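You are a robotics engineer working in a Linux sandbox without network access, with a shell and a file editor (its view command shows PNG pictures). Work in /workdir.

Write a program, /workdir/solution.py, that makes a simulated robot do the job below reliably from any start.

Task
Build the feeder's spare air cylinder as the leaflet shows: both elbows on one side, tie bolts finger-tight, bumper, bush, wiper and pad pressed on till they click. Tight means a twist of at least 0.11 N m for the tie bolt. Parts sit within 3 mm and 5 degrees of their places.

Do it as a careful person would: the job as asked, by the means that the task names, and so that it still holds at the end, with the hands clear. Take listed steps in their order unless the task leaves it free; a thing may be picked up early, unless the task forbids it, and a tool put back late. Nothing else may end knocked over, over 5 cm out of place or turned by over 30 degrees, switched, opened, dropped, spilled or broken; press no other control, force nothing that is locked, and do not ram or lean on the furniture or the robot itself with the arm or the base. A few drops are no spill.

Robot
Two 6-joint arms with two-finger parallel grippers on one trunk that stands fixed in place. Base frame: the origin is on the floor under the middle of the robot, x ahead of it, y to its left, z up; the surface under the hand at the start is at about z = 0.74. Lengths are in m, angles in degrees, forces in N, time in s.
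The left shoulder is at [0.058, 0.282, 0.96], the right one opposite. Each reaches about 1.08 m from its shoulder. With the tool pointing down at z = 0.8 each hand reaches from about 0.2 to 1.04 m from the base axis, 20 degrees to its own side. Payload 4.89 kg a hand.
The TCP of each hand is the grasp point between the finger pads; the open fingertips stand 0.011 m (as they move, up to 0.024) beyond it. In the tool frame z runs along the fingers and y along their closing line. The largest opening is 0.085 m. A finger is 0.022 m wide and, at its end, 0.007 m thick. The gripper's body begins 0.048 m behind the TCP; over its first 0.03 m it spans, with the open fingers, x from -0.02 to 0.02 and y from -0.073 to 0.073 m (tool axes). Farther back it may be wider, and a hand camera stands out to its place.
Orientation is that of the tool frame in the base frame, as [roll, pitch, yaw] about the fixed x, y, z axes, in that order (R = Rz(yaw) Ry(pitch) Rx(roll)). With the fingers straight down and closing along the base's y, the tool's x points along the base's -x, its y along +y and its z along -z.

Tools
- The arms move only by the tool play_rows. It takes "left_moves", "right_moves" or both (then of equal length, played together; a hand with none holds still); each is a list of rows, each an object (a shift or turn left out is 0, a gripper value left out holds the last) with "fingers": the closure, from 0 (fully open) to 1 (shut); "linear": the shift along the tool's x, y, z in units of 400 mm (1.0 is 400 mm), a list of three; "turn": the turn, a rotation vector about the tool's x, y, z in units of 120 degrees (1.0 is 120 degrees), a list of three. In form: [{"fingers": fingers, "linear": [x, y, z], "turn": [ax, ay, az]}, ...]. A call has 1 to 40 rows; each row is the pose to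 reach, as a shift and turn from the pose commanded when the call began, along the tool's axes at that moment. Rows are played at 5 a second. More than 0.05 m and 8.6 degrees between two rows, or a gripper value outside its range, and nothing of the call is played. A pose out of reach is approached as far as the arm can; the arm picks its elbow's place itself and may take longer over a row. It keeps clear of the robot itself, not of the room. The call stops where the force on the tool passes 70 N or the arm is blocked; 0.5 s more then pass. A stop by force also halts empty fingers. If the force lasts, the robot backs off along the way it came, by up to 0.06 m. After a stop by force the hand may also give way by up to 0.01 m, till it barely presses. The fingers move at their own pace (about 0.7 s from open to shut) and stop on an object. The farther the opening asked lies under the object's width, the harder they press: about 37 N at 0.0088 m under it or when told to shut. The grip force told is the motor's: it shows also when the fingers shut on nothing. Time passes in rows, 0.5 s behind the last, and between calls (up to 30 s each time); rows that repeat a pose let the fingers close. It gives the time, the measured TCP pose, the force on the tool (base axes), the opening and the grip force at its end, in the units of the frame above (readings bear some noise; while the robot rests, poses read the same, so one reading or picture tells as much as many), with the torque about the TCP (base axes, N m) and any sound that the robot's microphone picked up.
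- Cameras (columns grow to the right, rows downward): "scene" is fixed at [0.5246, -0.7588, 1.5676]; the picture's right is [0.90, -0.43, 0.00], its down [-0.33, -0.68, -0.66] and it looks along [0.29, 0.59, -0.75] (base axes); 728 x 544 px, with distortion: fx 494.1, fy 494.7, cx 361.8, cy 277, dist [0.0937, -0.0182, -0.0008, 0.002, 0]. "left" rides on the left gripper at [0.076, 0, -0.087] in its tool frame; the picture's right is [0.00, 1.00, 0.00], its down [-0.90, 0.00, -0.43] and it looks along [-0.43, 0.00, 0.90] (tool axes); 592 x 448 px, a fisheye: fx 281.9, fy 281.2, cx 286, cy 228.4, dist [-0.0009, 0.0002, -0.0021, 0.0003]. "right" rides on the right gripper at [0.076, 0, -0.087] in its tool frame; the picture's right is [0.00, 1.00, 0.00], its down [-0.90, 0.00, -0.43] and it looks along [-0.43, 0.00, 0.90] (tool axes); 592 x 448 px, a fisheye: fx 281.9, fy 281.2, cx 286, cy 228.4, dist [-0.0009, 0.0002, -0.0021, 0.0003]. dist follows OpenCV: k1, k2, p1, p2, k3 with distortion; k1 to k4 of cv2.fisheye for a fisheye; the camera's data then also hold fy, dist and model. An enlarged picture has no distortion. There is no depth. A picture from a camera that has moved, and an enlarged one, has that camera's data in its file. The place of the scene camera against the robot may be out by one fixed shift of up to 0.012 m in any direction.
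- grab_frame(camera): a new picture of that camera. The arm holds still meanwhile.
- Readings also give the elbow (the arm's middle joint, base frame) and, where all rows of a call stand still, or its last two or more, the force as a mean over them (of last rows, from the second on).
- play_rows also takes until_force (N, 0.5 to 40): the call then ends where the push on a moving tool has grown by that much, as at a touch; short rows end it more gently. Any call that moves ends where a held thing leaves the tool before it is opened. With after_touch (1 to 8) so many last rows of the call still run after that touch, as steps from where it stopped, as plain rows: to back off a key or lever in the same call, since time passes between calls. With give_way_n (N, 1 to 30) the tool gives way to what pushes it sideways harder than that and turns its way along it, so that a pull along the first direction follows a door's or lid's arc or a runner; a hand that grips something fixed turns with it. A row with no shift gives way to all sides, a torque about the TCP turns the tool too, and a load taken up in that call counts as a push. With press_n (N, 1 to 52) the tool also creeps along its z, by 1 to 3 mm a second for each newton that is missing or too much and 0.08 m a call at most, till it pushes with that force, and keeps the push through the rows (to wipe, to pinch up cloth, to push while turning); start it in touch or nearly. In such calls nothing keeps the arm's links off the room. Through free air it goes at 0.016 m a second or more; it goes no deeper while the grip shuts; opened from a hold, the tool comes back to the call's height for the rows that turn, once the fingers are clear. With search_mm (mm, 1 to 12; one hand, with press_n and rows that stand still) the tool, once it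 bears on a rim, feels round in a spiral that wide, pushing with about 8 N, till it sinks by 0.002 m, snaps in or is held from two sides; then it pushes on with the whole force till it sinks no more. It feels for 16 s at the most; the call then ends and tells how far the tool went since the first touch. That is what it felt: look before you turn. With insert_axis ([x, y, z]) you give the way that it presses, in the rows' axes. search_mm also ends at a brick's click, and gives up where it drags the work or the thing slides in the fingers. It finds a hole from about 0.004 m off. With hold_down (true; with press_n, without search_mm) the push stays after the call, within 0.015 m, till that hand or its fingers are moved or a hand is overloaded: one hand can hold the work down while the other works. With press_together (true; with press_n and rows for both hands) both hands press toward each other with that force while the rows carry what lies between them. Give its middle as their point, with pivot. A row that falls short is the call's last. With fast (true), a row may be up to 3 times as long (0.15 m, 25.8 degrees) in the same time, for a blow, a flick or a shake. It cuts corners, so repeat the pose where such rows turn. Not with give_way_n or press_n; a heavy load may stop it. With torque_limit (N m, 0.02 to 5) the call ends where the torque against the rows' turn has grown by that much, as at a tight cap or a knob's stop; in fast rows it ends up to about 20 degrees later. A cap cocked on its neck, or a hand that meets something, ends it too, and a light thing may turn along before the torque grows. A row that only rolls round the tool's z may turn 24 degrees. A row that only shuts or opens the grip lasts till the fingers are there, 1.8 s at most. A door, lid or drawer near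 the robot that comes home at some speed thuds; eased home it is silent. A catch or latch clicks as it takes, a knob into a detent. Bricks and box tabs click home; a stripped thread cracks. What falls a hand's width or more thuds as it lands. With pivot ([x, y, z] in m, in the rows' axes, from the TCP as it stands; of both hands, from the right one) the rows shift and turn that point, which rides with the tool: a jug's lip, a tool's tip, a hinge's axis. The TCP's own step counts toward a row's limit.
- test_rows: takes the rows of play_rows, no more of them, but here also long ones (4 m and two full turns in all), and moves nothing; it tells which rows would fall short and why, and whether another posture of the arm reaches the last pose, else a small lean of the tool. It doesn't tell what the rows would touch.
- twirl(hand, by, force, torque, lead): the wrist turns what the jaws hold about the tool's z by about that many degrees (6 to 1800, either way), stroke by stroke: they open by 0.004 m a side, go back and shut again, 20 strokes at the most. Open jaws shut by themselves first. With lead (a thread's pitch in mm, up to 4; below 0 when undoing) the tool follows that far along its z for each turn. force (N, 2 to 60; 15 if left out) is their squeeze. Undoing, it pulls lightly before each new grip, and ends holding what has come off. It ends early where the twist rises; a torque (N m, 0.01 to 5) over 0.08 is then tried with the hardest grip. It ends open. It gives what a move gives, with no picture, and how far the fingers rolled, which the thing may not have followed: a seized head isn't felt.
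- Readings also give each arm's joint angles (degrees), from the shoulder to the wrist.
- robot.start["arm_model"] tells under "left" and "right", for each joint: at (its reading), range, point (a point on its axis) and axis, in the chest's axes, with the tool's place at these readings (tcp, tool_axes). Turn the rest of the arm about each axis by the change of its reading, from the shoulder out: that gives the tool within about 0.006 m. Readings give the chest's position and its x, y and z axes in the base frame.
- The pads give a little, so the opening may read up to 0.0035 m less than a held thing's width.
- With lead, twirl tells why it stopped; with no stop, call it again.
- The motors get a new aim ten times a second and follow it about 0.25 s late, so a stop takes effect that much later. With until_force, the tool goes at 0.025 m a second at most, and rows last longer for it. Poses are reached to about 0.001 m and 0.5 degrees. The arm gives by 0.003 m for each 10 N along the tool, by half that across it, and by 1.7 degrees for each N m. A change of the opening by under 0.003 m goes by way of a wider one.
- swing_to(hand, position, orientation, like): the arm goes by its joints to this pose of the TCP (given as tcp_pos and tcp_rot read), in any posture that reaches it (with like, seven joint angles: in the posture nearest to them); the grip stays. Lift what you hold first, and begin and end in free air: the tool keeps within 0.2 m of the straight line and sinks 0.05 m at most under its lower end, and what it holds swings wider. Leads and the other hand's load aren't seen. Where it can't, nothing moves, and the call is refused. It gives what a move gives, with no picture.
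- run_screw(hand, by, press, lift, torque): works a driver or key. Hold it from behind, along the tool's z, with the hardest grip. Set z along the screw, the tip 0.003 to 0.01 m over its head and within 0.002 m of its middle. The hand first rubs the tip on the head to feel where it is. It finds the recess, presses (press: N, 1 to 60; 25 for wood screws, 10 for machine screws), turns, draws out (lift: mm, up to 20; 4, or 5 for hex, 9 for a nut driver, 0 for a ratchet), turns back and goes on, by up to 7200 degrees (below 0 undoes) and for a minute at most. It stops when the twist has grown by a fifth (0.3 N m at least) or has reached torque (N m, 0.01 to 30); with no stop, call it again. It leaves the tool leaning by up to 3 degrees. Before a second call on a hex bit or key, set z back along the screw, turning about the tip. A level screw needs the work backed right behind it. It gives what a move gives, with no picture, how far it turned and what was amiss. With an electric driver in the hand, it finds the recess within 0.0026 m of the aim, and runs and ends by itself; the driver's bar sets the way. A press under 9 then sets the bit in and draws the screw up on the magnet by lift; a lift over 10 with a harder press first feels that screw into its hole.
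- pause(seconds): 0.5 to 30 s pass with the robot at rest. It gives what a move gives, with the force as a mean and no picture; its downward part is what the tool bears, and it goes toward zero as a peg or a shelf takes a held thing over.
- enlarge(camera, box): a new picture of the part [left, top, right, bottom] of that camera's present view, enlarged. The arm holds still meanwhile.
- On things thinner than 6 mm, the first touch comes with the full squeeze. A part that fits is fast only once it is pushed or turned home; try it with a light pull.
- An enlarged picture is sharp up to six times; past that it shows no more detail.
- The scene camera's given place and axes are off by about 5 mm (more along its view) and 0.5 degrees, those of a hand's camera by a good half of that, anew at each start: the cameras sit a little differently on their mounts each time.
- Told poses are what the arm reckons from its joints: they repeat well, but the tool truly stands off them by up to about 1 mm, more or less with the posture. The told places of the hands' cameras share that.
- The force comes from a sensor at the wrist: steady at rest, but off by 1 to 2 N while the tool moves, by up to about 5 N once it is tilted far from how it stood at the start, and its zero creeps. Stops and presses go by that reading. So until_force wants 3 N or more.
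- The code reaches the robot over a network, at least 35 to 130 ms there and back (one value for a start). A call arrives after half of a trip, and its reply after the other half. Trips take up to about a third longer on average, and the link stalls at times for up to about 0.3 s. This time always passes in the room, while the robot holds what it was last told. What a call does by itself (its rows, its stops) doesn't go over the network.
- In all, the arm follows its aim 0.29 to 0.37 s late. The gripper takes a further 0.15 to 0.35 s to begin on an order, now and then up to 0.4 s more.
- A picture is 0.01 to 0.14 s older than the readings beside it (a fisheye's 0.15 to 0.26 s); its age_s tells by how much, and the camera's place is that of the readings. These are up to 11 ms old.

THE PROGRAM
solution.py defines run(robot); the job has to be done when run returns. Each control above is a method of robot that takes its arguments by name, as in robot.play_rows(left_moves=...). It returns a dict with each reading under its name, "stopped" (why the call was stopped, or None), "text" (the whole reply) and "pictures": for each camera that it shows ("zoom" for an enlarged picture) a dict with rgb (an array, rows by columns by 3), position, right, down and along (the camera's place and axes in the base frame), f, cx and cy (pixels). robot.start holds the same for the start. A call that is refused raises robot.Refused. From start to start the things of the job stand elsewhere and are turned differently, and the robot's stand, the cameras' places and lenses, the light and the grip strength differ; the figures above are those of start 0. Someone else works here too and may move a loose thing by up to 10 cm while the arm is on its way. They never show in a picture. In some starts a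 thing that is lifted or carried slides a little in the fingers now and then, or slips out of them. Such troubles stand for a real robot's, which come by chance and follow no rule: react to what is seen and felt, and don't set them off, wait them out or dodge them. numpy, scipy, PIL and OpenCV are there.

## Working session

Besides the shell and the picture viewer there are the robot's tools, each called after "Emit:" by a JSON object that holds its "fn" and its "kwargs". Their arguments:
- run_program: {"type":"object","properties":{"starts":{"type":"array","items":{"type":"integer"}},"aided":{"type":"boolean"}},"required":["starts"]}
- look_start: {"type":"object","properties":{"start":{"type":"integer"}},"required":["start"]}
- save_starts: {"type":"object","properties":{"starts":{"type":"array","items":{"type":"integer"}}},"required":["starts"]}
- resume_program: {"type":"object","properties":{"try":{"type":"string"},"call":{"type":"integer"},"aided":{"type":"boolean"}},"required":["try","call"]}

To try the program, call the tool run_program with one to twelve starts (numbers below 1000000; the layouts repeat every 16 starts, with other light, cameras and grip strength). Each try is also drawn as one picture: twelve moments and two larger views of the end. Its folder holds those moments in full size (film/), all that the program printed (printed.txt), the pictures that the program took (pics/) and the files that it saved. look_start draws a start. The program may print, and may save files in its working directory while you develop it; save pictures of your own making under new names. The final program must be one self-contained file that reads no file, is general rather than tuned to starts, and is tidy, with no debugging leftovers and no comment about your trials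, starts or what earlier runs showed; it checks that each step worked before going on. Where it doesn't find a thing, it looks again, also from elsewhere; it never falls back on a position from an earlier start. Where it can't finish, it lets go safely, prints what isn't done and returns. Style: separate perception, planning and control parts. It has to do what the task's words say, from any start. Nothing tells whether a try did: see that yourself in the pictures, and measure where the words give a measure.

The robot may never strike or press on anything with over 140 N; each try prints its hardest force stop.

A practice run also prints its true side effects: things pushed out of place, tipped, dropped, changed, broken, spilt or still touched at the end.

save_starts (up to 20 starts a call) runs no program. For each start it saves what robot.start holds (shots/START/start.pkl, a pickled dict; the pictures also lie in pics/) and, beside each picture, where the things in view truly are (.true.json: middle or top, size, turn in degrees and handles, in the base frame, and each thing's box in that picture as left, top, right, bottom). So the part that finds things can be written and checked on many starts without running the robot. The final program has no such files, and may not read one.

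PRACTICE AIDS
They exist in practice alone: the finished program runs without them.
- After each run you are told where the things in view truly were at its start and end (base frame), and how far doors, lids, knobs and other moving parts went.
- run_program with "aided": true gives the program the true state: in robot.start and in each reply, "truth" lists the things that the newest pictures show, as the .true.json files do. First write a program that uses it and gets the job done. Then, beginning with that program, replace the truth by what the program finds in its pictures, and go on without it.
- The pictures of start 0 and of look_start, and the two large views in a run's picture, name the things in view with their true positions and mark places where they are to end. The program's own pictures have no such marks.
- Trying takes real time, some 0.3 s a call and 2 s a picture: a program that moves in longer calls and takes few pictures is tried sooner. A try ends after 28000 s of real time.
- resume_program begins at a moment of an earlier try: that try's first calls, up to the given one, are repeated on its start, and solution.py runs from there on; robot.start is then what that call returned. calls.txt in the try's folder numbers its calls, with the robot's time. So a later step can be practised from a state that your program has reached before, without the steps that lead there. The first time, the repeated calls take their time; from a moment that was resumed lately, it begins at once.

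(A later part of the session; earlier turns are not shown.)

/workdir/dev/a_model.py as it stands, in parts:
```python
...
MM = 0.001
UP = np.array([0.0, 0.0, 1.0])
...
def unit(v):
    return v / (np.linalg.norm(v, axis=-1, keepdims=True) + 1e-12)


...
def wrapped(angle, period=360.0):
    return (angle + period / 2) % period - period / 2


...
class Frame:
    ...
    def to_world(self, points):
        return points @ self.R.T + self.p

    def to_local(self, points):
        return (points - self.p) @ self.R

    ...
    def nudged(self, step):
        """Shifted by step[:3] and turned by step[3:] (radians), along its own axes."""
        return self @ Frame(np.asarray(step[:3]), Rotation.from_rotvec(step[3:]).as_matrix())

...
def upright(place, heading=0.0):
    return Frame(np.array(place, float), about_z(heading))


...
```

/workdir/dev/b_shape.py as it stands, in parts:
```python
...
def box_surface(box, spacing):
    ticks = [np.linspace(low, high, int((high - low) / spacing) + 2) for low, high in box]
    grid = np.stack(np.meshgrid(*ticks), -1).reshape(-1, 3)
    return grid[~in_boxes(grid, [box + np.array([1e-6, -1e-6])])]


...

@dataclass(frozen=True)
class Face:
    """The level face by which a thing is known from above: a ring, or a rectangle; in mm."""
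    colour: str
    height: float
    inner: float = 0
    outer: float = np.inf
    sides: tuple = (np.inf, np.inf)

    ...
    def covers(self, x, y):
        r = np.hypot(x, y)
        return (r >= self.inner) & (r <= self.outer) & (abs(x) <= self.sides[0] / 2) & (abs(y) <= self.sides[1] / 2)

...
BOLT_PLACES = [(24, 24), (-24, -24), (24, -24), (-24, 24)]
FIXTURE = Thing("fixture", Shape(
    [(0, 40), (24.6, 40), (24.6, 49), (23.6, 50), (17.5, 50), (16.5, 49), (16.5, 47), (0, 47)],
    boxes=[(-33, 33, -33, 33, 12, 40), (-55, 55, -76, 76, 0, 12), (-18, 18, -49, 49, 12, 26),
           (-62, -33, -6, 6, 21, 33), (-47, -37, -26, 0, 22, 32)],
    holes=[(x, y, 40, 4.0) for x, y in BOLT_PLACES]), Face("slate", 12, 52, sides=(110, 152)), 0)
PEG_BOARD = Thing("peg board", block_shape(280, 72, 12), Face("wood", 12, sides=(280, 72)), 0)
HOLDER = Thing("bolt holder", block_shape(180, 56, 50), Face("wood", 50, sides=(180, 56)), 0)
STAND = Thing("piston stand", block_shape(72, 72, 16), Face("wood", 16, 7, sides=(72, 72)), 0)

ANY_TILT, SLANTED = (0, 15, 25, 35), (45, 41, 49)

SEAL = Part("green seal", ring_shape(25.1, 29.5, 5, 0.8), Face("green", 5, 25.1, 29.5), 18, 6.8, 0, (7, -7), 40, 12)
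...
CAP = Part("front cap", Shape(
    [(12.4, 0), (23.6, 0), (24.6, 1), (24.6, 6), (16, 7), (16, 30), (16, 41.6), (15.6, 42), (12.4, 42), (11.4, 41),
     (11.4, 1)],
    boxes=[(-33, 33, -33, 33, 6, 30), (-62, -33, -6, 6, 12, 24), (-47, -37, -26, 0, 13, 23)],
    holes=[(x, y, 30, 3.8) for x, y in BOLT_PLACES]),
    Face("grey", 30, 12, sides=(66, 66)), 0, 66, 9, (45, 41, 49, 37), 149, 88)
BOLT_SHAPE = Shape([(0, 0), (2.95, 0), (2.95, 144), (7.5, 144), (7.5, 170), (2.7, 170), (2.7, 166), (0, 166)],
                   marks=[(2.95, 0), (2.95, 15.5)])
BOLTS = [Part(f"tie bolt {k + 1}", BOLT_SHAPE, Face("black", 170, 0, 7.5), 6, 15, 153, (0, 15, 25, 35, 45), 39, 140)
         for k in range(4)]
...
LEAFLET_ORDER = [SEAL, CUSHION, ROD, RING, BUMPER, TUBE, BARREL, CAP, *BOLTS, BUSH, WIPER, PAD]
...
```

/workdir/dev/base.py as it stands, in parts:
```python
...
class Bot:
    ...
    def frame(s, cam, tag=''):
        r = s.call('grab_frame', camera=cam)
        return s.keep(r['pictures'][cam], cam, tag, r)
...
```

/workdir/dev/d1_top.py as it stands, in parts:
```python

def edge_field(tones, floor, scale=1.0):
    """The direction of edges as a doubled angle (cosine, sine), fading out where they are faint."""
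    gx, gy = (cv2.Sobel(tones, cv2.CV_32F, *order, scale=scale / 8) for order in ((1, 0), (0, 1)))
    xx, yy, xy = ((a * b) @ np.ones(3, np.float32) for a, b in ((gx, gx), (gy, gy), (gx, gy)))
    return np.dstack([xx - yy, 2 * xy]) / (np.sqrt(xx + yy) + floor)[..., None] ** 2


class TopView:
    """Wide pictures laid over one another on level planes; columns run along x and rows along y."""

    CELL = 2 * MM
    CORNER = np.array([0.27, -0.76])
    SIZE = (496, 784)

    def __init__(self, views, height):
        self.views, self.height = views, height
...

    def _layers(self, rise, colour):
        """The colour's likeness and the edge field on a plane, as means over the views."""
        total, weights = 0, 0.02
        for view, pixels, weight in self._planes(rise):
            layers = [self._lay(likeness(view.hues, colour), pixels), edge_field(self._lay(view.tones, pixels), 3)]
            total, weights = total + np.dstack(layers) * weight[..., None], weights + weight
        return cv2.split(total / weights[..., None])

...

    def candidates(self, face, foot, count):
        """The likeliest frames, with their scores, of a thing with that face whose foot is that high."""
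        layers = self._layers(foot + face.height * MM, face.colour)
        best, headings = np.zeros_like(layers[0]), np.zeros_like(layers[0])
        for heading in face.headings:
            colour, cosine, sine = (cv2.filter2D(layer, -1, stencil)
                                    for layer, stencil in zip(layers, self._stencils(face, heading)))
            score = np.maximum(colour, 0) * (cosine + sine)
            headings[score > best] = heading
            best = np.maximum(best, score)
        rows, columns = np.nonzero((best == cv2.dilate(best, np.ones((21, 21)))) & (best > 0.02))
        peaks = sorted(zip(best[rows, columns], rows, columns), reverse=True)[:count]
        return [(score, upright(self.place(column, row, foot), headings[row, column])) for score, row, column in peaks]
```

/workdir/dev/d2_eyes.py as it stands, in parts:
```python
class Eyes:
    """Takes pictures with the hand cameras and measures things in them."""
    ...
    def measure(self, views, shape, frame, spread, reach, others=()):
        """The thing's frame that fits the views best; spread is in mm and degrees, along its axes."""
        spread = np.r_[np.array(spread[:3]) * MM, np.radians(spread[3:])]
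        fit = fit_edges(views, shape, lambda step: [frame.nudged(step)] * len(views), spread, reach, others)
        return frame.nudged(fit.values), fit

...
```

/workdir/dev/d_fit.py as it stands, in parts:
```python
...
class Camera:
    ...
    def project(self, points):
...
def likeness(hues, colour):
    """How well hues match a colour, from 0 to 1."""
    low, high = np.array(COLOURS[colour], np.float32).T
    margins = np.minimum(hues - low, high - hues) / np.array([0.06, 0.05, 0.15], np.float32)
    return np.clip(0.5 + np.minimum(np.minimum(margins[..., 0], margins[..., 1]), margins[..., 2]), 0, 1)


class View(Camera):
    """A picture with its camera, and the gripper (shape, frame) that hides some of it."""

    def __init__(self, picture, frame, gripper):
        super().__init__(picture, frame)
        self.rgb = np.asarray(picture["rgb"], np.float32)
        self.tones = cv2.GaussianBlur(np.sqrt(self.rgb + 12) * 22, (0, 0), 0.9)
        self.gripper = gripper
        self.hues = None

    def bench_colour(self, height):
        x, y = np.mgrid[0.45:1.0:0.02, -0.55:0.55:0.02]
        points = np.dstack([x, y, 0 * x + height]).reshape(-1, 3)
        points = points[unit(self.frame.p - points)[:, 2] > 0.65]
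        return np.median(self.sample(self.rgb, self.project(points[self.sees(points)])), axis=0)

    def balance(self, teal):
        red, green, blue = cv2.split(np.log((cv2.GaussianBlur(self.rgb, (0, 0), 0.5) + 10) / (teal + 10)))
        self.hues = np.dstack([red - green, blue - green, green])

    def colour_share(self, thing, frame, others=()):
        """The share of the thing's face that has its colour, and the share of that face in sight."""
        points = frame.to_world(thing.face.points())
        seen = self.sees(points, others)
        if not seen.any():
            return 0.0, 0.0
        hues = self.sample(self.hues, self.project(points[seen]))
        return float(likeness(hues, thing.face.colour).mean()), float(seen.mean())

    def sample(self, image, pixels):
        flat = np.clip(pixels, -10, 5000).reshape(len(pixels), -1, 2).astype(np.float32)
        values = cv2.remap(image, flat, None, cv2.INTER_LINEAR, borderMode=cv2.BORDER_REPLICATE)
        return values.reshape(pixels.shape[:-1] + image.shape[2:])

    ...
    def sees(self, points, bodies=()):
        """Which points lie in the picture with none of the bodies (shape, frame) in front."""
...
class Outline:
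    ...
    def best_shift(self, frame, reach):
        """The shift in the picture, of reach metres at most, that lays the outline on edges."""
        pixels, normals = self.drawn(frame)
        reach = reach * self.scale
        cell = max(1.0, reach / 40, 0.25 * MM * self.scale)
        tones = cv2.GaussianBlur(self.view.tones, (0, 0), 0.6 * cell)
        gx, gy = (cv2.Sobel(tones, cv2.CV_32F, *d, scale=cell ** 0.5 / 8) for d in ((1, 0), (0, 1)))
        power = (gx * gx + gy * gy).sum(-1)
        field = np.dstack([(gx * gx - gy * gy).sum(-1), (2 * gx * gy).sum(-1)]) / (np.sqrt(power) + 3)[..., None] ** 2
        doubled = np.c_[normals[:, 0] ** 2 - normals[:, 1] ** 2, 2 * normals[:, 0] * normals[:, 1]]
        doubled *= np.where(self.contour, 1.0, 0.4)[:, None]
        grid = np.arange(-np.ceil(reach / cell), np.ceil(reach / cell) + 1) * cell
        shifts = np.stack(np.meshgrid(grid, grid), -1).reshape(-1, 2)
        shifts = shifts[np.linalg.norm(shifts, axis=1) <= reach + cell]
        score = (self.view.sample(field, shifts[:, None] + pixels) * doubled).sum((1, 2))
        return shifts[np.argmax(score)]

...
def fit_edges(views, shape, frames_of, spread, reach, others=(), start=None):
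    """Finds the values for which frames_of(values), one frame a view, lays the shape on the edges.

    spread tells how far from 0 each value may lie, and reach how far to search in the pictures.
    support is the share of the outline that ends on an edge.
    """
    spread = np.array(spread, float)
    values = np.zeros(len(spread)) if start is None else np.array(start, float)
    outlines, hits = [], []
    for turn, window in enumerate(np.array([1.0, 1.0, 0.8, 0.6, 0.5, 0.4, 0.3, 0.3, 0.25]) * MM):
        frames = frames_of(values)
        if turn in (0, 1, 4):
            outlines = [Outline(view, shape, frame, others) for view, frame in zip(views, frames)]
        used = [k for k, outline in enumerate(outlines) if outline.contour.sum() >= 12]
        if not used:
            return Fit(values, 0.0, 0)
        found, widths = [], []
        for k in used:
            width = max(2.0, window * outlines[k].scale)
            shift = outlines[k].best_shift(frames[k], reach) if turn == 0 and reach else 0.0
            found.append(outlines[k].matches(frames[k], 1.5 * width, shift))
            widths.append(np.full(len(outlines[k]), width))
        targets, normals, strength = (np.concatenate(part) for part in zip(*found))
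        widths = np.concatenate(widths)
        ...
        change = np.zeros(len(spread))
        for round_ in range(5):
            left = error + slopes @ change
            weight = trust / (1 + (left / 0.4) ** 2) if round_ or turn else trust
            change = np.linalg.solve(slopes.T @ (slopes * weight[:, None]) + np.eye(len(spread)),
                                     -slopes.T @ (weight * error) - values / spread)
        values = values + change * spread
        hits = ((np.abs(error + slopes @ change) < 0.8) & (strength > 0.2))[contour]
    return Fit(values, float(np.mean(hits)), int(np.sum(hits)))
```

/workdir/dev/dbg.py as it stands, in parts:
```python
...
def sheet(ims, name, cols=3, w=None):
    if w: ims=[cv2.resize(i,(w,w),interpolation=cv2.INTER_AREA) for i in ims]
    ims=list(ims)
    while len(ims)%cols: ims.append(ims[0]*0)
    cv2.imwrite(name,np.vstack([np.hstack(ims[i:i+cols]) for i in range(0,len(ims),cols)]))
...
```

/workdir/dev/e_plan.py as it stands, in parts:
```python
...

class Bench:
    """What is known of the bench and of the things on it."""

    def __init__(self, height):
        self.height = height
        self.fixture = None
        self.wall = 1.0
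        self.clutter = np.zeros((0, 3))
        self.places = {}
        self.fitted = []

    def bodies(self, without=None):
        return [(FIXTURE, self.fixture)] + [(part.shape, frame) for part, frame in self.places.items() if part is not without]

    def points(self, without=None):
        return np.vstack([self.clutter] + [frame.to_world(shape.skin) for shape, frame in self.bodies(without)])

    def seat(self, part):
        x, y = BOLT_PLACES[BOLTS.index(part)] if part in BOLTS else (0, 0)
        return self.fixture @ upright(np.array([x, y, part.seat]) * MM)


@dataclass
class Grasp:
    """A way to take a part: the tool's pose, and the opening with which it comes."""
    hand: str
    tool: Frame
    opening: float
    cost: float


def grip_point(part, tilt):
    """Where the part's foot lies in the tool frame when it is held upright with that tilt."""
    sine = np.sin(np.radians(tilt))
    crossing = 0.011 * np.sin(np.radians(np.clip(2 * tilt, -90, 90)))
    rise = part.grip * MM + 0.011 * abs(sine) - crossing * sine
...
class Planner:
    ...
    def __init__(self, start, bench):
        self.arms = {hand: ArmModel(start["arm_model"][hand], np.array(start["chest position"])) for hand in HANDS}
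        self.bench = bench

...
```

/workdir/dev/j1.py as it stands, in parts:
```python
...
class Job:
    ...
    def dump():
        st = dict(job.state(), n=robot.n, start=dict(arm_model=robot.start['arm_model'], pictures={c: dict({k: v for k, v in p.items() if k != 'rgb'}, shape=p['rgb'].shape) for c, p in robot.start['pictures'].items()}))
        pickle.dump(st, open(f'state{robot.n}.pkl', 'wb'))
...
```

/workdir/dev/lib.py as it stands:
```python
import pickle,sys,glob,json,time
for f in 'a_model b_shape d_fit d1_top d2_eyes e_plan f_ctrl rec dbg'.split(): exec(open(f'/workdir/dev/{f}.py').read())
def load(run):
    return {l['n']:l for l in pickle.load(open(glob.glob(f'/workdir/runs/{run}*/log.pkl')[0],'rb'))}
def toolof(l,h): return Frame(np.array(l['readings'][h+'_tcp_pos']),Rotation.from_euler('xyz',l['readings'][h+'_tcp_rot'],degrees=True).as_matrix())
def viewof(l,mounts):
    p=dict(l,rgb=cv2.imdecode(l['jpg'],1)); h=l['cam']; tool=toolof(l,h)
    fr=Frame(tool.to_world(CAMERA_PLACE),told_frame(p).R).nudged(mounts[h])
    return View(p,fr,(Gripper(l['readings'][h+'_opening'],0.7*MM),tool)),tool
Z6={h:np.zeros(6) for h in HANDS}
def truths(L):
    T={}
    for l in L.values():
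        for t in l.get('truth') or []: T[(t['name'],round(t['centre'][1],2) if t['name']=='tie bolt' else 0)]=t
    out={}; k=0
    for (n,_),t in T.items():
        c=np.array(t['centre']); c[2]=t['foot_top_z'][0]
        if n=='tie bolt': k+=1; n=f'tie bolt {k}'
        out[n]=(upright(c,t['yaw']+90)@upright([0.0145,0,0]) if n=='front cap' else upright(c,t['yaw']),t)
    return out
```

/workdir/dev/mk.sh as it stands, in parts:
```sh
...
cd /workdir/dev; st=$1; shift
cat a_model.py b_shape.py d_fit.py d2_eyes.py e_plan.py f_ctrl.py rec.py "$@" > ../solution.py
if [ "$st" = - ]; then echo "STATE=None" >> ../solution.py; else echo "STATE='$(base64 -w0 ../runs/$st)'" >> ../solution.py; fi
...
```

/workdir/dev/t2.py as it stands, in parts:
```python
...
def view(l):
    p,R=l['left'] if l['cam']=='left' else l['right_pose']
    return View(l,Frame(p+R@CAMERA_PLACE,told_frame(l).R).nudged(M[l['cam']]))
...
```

```bash
cd /workdir/dev; cat > t4.py <<'E'
exec(open('/workdir/dev/lib.py').read())
R=sorted(glob.glob('/workdir/runs/027_*'))[int(sys.argv[1])::4]; e=Eyes(None,None); ims=[]
for r in R:
    L=load(r.split('/')[-1]); T=truths(L); V=[viewof(l,Z6)[0] for l in L.values()]; t0=time.time()
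    for v in V: v.balance(v.bench_colour(.74))
    top=TopView(V,.74); out=[]; ims.append(np.dstack([top.bare.T[::-1,::-1].astype(np.uint8)*255]*3))
    for p in [FIXTURE,PEG_BOARD,HOLDER,STAND]+[p for p in LEAFLET_ORDER if p not in BOLTS]:
        C=top.candidates(p.face,p.foot*MM,2); o=[]
        for sc,f in C:
            vs=[v for v in V if unit(v.frame.p-f.p)[2]>0.7] or V[:1]
            g,ft=e.measure(vs,p.shape,f,(4,4,.01,.01,.01,5),0)
            o.append(f"{ft.support*100:.0f}"+(f"({np.linalg.norm(g.p-T[p.name][0].p)*1000:.0f})" if p.name in T and not o else ''))
        out.append(f"{p.name.split()[-1][:4]} "+'/'.join(o))
    print(r[-2:],round(time.time()-t0),' '.join(out))
sheet([cv2.resize(i,None,fx=.75,fy=.75,interpolation=cv2.INTER_AREA) for i in ims],f'/workdir/pics/b{sys.argv[1]}.png',3)
E
(python3 t4.py 1 & python3 t4.py 3; wait); rm -f ../pics/m.png; python3 -c "
import cv2,numpy as np
cv2.imwrite('/workdir/pics/m.png',np.vstack([cv2.imread(f'/workdir/pics/b{k}.png') for k in (1,3)]))"
```

```text
19 17 fixt 53/9 boar 67(2)/38 hold 62(3)/23 stan 63(3)/60 seal 83(1)/28 cush 71(2)/28 rod 59(2)/25 ring 80(2)/37 bump 69(3)/35 tube 75(3)/30 barr 83(2)/22 cap 69(3)/37 bush 49(4)/27 wipe 68(2) pad 78(3)/39
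23 17 fixt 65/14 boar 79(3)/39 hold 70(1)/42 stan 84(4)/69 seal 80(2) cush 79(1)/29 rod 74(3)/25 ring 90(3)/44 bump 76(3)/45 tube 91(3)/40 barr 94(1)/16 cap 66(1)/46 bush 44(1)/43 wipe 76(3) pad 83(1)/14
30 16 fixt 52/12 boar 61(8)/44 hold 61(2)/31 stan 85(6)/50 seal 79(7) cush 78(6)/29 rod 60(8)/30 ring 64(4)/41 bump 54(7)/48 tube 86(7)/23 barr 74(7)/18 cap 59(2)/44 bush 58(3)/88 wipe 53(6) pad 65(6)/37
17 17 fixt 16/59 boar 66(3)/42 hold 65(1)/32 stan 84(3)/59 seal 83(1) cush 85(3)/30 rod 72(4)/22 ring 88(3)/38 bump 89(3)/60 tube 90(2)/65 barr 76(2)/12 cap 76(3)/48 bush 40(720)/75 wipe 82(3)/28 pad 85(1)/27
21 17 fixt 67/15 boar 63(2)/36 hold 78(6)/41 stan 83/57 seal 82(2) cush 72(4)/31 rod 72(4)/25 ring 84(5)/17 bump 92(4)/55 tube 91(3)/38 barr 87(5)/15 cap 59(6)/54 bush 63(6)/36 wipe 86(5) pad 80(5)/29
25 17 fixt 73/16 boar 78(3)/23 hold 81(3)/42 stan 90(1)/62 seal 85(3) cush 79(1)/21 rod 75(2)/25 ring 91(1)/38 bump 88(2)/58 tube 97(2)/32 barr 80(2)/10 cap 68(3)/48 bush 66(4)/48 wipe 84(2) pad 84(2)/35
```

View /workdir/pics/m.png

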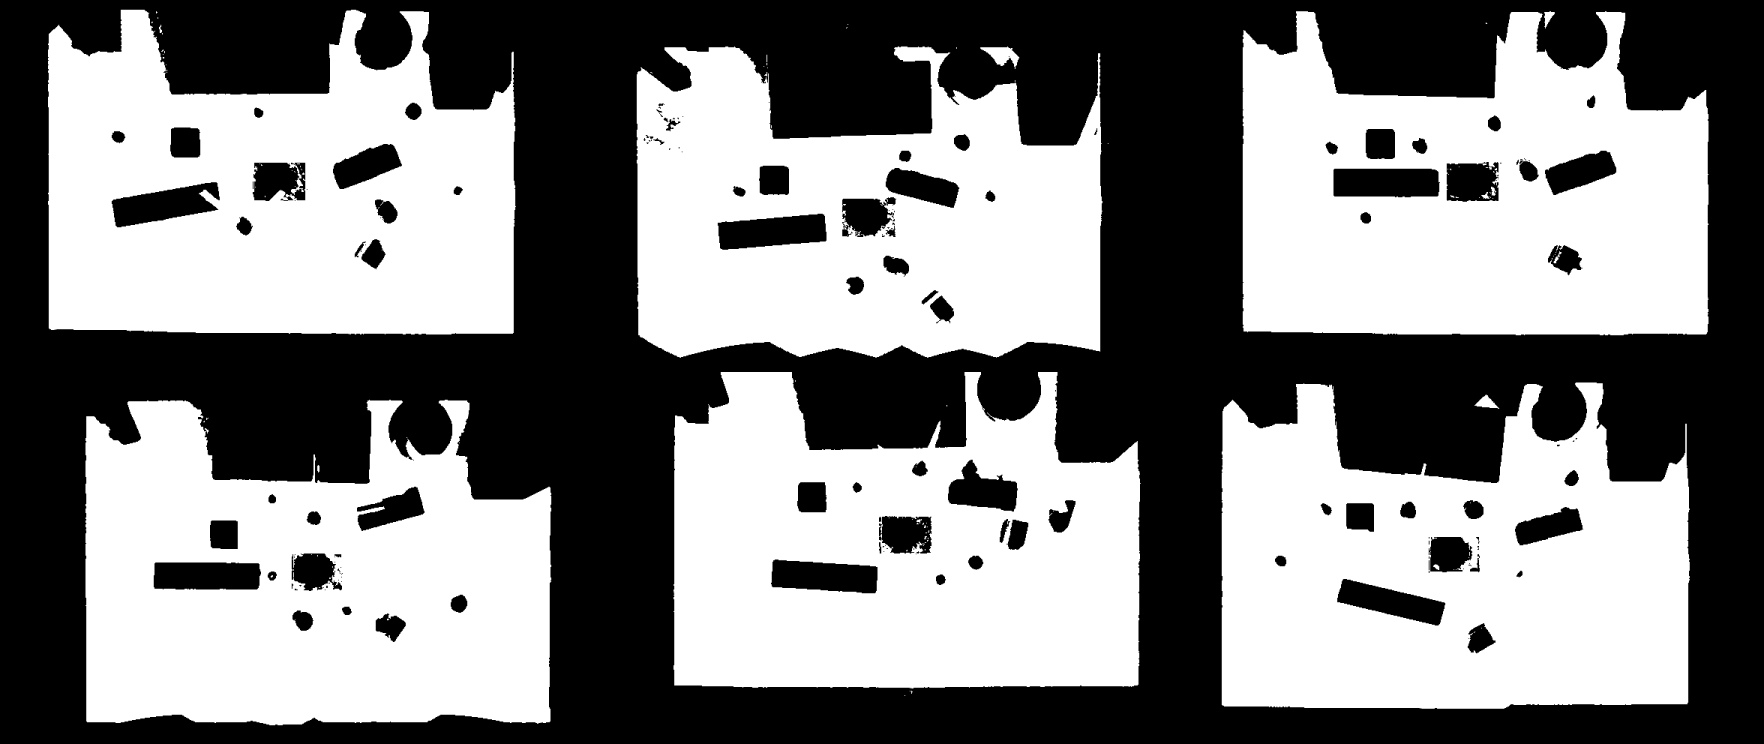

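```bash
cd /workdir/dev; python3 - <<'E'
import pickle
s=pickle.load(open('/workdir/shots/0/start.pkl','rb')); print(s['arm_model']['left']['range'])
s=open('d_fit.py').read()
s=s.replace('''    def __init__(self, picture, frame, gripper):
        super().__init__(picture, frame)
''','''    def __init__(self, picture, hand, frame, gripper):
        super().__init__(picture, frame)
        self.hand = hand
''')
s=s.replace('"""A picture with its camera, and the gripper (shape, frame) that hides some of it."""','"""A picture from a hand, with its camera and the gripper (shape, frame) that hides some of it."""')
a=s.index("    def colour_share("); b=s.index("    def sample(self")
s=s[:a]+'''    def colour_share(self, points, colour, others=()):
        """The share of the points that show that colour; None if most of them are out of sight."""
        seen = self.sees(points, others)
        if seen.mean() < 0.3:
            return None
        return float(likeness(self.sample(self.hues, self.project(points[seen])), colour).mean())

'''+s[b:]
a=s.index("        tones = cv2.GaussianBlur(self.view.tones"); b=s.index("        doubled = np.c_")
s=s[:a]+"        field = edge_field(cv2.GaussianBlur(self.view.tones, (0, 0), 0.6 * cell), 3 / np.sqrt(cell))\n"+s[b:]
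s=s.replace('''class View(Camera):''','''def edge_field(tones, floor):
    """The direction of edges as a doubled angle (cosine, sine), fading out where they are faint."""
    gx, gy = (cv2.Sobel(tones, cv2.CV_32F, *order, scale=1 / 8) for order in ((1, 0), (0, 1)))
    xx, yy, xy = ((a * b) @ np.ones(3, np.float32) for a, b in ((gx, gx), (gy, gy), (gx, gy)))
    return np.dstack([xx - yy, 2 * xy]) / (np.sqrt(xx + yy) + np.float32(floor))[..., None] ** 2


class View(Camera):''')
s=s.replace('''@dataclass
class Fit:
    values: np.ndarray
    support: float
    points: int


''','')
s=s.replace("return Fit(values, 0.0, 0)","return values, 0.0").replace("return Fit(values, float(np.mean(hits)), int(np.sum(hits)))","return values, float(np.mean(hits))")
s=s.replace("    support is the share of the outline that ends on an edge.","    Gives the values and their support: the share of the outline that ends on an edge.")
s+='''

# How far a thing may be from a guess: mm along its own axes, then degrees about them.
STANDING, LEANING, ANYHOW = (4, 4, 0.01, 0.01, 0.01, 4), (4, 4, 0.01, 3, 3, 0.01), (4, 4, 4, 6, 6, 4)
GRIPPED, SEATED = (2, 2, 1, 3, 3, 0.01), (0.5, 0.5, 3, 1, 1, 1)


@dataclass
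class Sighting:
    frame: Frame
    support: float


def measure(views, shape, guesses, spread, reach, others=()):
    """The frame near one of the guesses that fits the views best."""
    spread = np.r_[np.array(spread[:3]) * MM, np.radians(spread[3:])]
    sightings = []
    for guess in guesses:
        step, support = fit_edges(views, shape, lambda values: [guess.nudged(values)] * len(views), spread, reach, others)
        sightings.append(Sighting(guess.nudged(step), support))
    return max(sightings, key=lambda sighting: sighting.support)
'''
open('d_fit.py','w').write(s)
s=open('d1_top.py').read()
a=s.index("def edge_field"); b=s.index("class TopView")
s=s[:a]+s[b:]
s=s.replace("def candidates(self, face, foot, count):","def candidates(self, face, foot, area):")
s=s.replace("score = np.maximum(colour, 0) * (cosine + sine)","score = np.maximum(colour, 0) * (cosine + sine) * area")
s=s.replace("& (best > 0.02))","& (best > max(0.08, 0.4 * best.max())))").replace("reverse=True)[:count]","reverse=True)[:4]")
s=s.replace("def _layers(","def layers(").replace("self._layers(","self.layers(")
s+='''

def disc(diameter):
    cells = int(diameter / TopView.CELL) | 1
    return cv2.getStructuringElement(cv2.MORPH_ELLIPSE, (cells, cells))


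class Survey:
    """Finds the things on the bench in a set of wide pictures, and enters them in its map."""

    def __init__(self, views, bench):
        self.views, self.bench = views, bench
        self.top = TopView(views, bench.height)
        self.cells = self.top.place(*np.meshgrid(*map(np.arange, TopView.SIZE)))

    def _views_of(self, frame):
        steepest = sorted(self.views, key=lambda view: -unit(view.frame.p - frame.p)[2])
        return steepest[:2] + [view for view in steepest[2:] if unit(view.frame.p - frame.p)[2] > 0.7]

    def _under(self, thing, frame, margin):
        x, y, _ = np.moveaxis(frame.to_local(self.cells), -1, 0) / MM
        return cv2.dilate(replace(thing.face, inner=0).covers(x, y).astype(np.uint8), disc(2 * margin)) > 0

    def _turned_to_elbow(self, thing, frame):
        def shown(turned):
            points = turned.to_world(box_surface(thing.shape.boxes[-1], 3 * MM))
            return sum(view.colour_share(points, "black") or 0.0 for view in self._views_of(frame))

        turns = (0, 180) if thing is FIXTURE else (0, 90, 180, 270)
        return max((frame @ upright([0, 0, 0], turn) for turn in turns), key=shown)

    def _options(self, thing, foot, area):
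        """Where the thing may stand, as (quality, thing, frame)."""
        for score, frame in self.top.candidates(thing.face, foot * MM, area):
            if thing in (FIXTURE, CAP):
                frame = self._turned_to_elbow(thing, frame)
            sighting = measure(self._views_of(frame), thing.shape, [frame], STANDING, 0)
            if sighting.support > 0.33 and score * sighting.support > 0.075:
                yield score * sighting.support, thing, sighting.frame

    def _taken(self, thing, frame):
        """Whether something else is known to stand there."""
        for other, place in self.bench.places.items():
            if abs(place.p[2] - frame.p[2]) < 4 * MM:
                for face, offset in ((other.face, place.to_local(frame.p)), (thing.face, frame.to_local(place.p))):
                    if replace(face, inner=0).covers(*offset[:2] / MM):
                        return True
        return False

    def _enter(self, options):
        for _, thing, frame in sorted(options, key=lambda option: -option[0]):
            if thing not in self.bench.places and not self._taken(thing, frame):
                self.bench.places[thing] = frame

    def _enter_bolts(self):
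        wanted = [bolt for bolt in BOLTS if bolt not in self.bench.places]
        holder, sightings = self.bench.places[HOLDER], []
        for along in HOLDER_HOLES:
            hole = upright(holder.to_world(np.array([along, 0, BOLTS[0].foot]) * MM))
            sighting = measure(self._views_of(hole), BOLT_SHAPE, [hole], LEANING, 0.006, [(HOLDER.shape, holder)])
            head = sighting.frame.to_world(BOLTS[0].face.points())
            shares = [share for share in (view.colour_share(head, "teal") for view in self._views_of(hole)) if share is not None]
            if sighting.support > 0.4 and shares and np.mean(shares) < 0.5 and sighting.frame.lean < 6:
                sightings.append(sighting)
        sightings = sorted(sightings, key=lambda sighting: -sighting.support)[:len(wanted)]
        for bolt, sighting in zip(wanted, sorted(sightings, key=lambda sighting: -sighting.frame.p[1])):
            self.bench.places[bolt] = sighting.frame

    def _blocked(self):
        """The cells that are not bare bench, and those of them that belong to something bulky."""
        blocked = cv2.morphologyEx((~self.top.bare).astype(np.uint8), cv2.MORPH_OPEN, disc(0.008))
        blocked = cv2.morphologyEx(blocked, cv2.MORPH_CLOSE, disc(0.02))
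        blocked[self._under(FIXTURE, self.bench.fixture, 0.01)] = 0
        return blocked, cv2.morphologyEx(blocked, cv2.MORPH_OPEN, disc(0.125))

    def _enter_surroundings(self, blocked, bulky):
        """The bench's edges, and points on the bulky things: the leaflet slopes back, the rest is upright."""
        columns, rows = (np.nonzero(self.top.bare.sum(axis) > 100)[0][[0, -1]] for axis in (0, 1))
        self.bench.edges = self.top.place(columns, rows)[:, :2].T
        clutter = cv2.dilate(bulky, disc(0.06)) & blocked
        for thing, frame in self.bench.places.items():
            clutter[self._under(thing, frame, 0.012) & (bulky == 0)] = 0
        clutter = cv2.dilate(cv2.morphologyEx(clutter, cv2.MORPH_OPEN, disc(0.02)), disc(0.012))
        depth = cv2.distanceTransform(clutter, cv2.DIST_L2, 3) * TopView.CELL
        white = cv2.blur((self.top.layers(0.0, "grey")[0] - 0.4) * clutter, (45, 45)) > 0
        heights = np.where(white, np.minimum(0.03 + 2 * depth, 0.275), 0.15)
        chosen = np.zeros_like(white)
        chosen[rows[0]:rows[1]:5, columns[0]:columns[1]:5] = True
        chosen &= (clutter > 0) & (depth < 0.16) & (self.cells[..., 0] > self.bench.fixture.p[0])
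        rim = chosen & (depth < 0.013)
        self.bench.clutter = np.vstack([self.cells[chosen] + heights[chosen, None] * UP] + [
            self.cells[rim & (heights > rise)] + rise * UP for rise in np.arange(0.005, 0.15, 0.015)])

    def enter_all(self):
        """Looks for every thing that has no place in the map yet."""
        if FIXTURE not in self.bench.places:
            self._enter(self._options(FIXTURE, 0, 1))
            if FIXTURE not in self.bench.places:
                return
        blocked, bulky = self._blocked()
        wanted = [thing for thing in (*RACKS, *LEAFLET_ORDER) if thing not in self.bench.places and thing not in BOLTS]
        self._enter(option for thing in wanted for foot in {thing.foot, 0} for option in self._options(thing, foot, 1 - bulky))
        if HOLDER in self.bench.places:
            self._enter_bolts()
        self._enter_surroundings(blocked, bulky)

    def refine(self):
        """Measures the loose things again, as after the cameras have been calibrated."""
        for thing in self.bench.loose():
            frame = self.bench.places[thing]
            spread = LEANING if thing in BOLTS else STANDING
            sighting = measure(self._views_of(frame), thing.shape, [frame], spread, 0.008, self.bench.bodies(thing))
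            if sighting.support > 0.45:
                self.bench.places[thing] = sighting.frame
'''
open('d1_top.py','w').write(s)
s=open('b_shape.py').read()
s=s.replace("\nANY_TILT, SLANTED","RACKS = (PEG_BOARD, HOLDER, STAND)\nHOLDER_HOLES = (-67.5, -22.5, 22.5, 67.5)\n\nANY_TILT, SLANTED")
s+='''

class Bench:
    """The map: what is known of the bench and of the things on it."""

    WALL_GAP = 0.035

    def __init__(self, height):
        self.height = height
        self.edges = np.array([(0.3, 1.2), (-0.6, 0.6)])
        self.clutter = np.zeros((0, 3))
        self.places = {}
        self.fitted = []

    @property
    def fixture(self):
        return self.places[FIXTURE]

    @property
    def wall(self):
        return self.edges[1, 1] + self.WALL_GAP

    def loose(self):
        return [thing for thing in self.places if thing is not FIXTURE and thing not in self.fitted]

    def bodies(self, *without):
        return [(thing.shape, frame) for thing, frame in self.places.items() if thing not in without]

    def points(self, *without):
        return np.vstack([self.clutter] + [frame.to_world(shape.skin) for shape, frame in self.bodies(*without)])

    def seat(self, part):
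        x, y = BOLT_PLACES[BOLTS.index(part)] if part in BOLTS else (0, 0)
        return self.fixture @ upright(np.array([x, y, part.seat]) * MM)
'''
open('b_shape.py','w').write(s)
s=open('e_plan.py').read()
a=s.index("class Bench:"); b=s.index("@dataclass\nclass Grasp")
open('e_plan.py','w').write(s[:a]+s[b:])
s=open('lib.py').read()
open('lib.py','w').write(s.replace("View(p,fr,","View(p,h,fr,"))
E
cat > t4.py <<'E'
exec(open('/workdir/dev/lib.py').read())
R=sorted(glob.glob('/workdir/runs/027_*'))[int(sys.argv[1])::2]; ims=[]
oe=Survey._enter
def ent(s,o):
    o=list(o); oe(s,o)
    for q,t,f in o:
        if s.bench.places.get(t) is f:
            if q<0.17: low.append(f'{t.name.split()[-1]} {q:.2f}')
        elif not s._taken(t,f): fal.append(f'{t.name.split()[-1]}@{(f.p[2]-.74)*1000:.0f} {q:.2f}')
Survey._enter=ent
for r in R:
    L=load(r.split('/')[-1]); T=truths(L); V=[viewof(l,Z6)[0] for l in L.values()]; t0=time.time(); low=[]; fal=[]
    for v in V: v.balance(v.bench_colour(.74))
    b=Bench(.74); Survey(V,b).enter_all(); out=[]
    for p in [*RACKS,*LEAFLET_ORDER]:
        if p not in b.places: out.append('MISSING '+p.name); continue
        tr=[T[x.name][0] for x in (BOLTS if p in BOLTS else [p]) if x.name in T]
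        if tr:
            e=min(np.linalg.norm(b.places[p].p-t.p) for t in tr)*1000
            if e>8: out.append(f'{p.name} {e:.0f}')
    print(r[-2:],round(time.time()-t0),b.fixture.p[:2],round(b.fixture.heading),'cap',round(wrapped(b.places[CAP].heading-T['front cap'][0].heading)),(b.edges-b.fixture.p[:2,None]).ravel(),len(b.clutter),out,'low',low,'false',fal)
    pickle.dump(dict(edges=b.edges,clutter=b.clutter,places={t.name:(f.p,f.R) for t,f in b.places.items()}),open(r+'/map.pkl','wb'))
    im=np.zeros((330,450,3),np.uint8); P=b.points(); P=P[np.argsort(P[:,2])]
    for p in P: cv2.circle(im,(int((0.7-p[1])*330),int((1.3-p[0])*330)),1,[int(c) for c in cv2.applyColorMap(np.uint8([[min(255,(p[2]-.73)*900)]]),cv2.COLORMAP_JET)[0,0]],-1)
    ims.append(im)
sheet(ims,f'/workdir/pics/b{sys.argv[1]}.png',2)
E
(python3 t4.py 0 & python3 t4.py 1; wait); rm -f ../pics/m.png; python3 -c "
import cv2,numpy as np
cv2.imwrite('/workdir/pics/m.png',np.hstack([cv2.imread(f'/workdir/pics/b{k}.png') for k in (0,1)]))"
```

```text
[[-170.0, 170.0], [-95.0, 112.0], [0.0, 0.0], [2.0, 164.0], [-66.0, 273.0], [-170.0, 170.0], [-175.0, 175.0]]
17 18 [0.776 0.061] 179 cap 0 [-0.404  0.45  -0.625  0.615] 3849 [] low ['fixture 0.15', 'bumper 0.15', 'bush 0.12'] false []
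19 17 [ 0.727 -0.038] 0 cap 0 [-0.399  0.457 -0.622  0.616] 3737 [] low ['fixture 0.14'] false []
21 16 [0.678 0.058] 0 cap 0 [-0.362  0.456 -0.616  0.616] 3971 ['MISSING peg board', 'green seal 20'] low [] false ['stand@-0 0.16', 'seal@18 0.40', 'ring@0 0.24', 'bumper@0 0.17', 'wiper@0 0.16']
23 16 [ 0.823 -0.04 ] 0 cap 1 [-0.403  0.437 -0.622  0.616] 3531 [] low ['bush 0.14'] false []
25 16 [0.774 0.011] 0 cap -1 [-0.404  0.454 -0.621  0.617] 3883 [] low [] false []
30 18 [0.767 0.061] 0 cap 0 [-0.403  0.457 -0.619  0.623] 4474 ['tie bolt 1 13', 'tie bolt 4 8'] low ['fixture 0.13'] false []
16 18 [ 0.779 -0.042] 0 cap 0 [-0.399  0.451 -0.616  0.62 ] 3886 [] low ['fixture 0.15'] false []
18 18 [0.676 0.057] -179 cap -1 [-0.362  0.456 -0.621  0.611] 3865 ['tie bolt 3 9', 'tie bolt 4 11'] low ['fixture 0.15'] false []
20 16 [ 0.774 -0.039] 0 cap -1 [-0.4    0.458 -0.621  0.623] 3943 [] low [] false []
22 16 [ 0.674 -0.041] 180 cap 0 [-0.36   0.456 -0.619  0.619] 3549 [] low [] false []
24 16 [0.674 0.006] 0 cap 0 [-0.36   0.456 -0.62   0.626] 3565 [] low ['fixture 0.15'] false []
26 17 [ 0.724 -0.044] -1 cap 0 [-0.4    0.454 -0.62   0.622] 4189 [] low ['fixture 0.15'] false []
```

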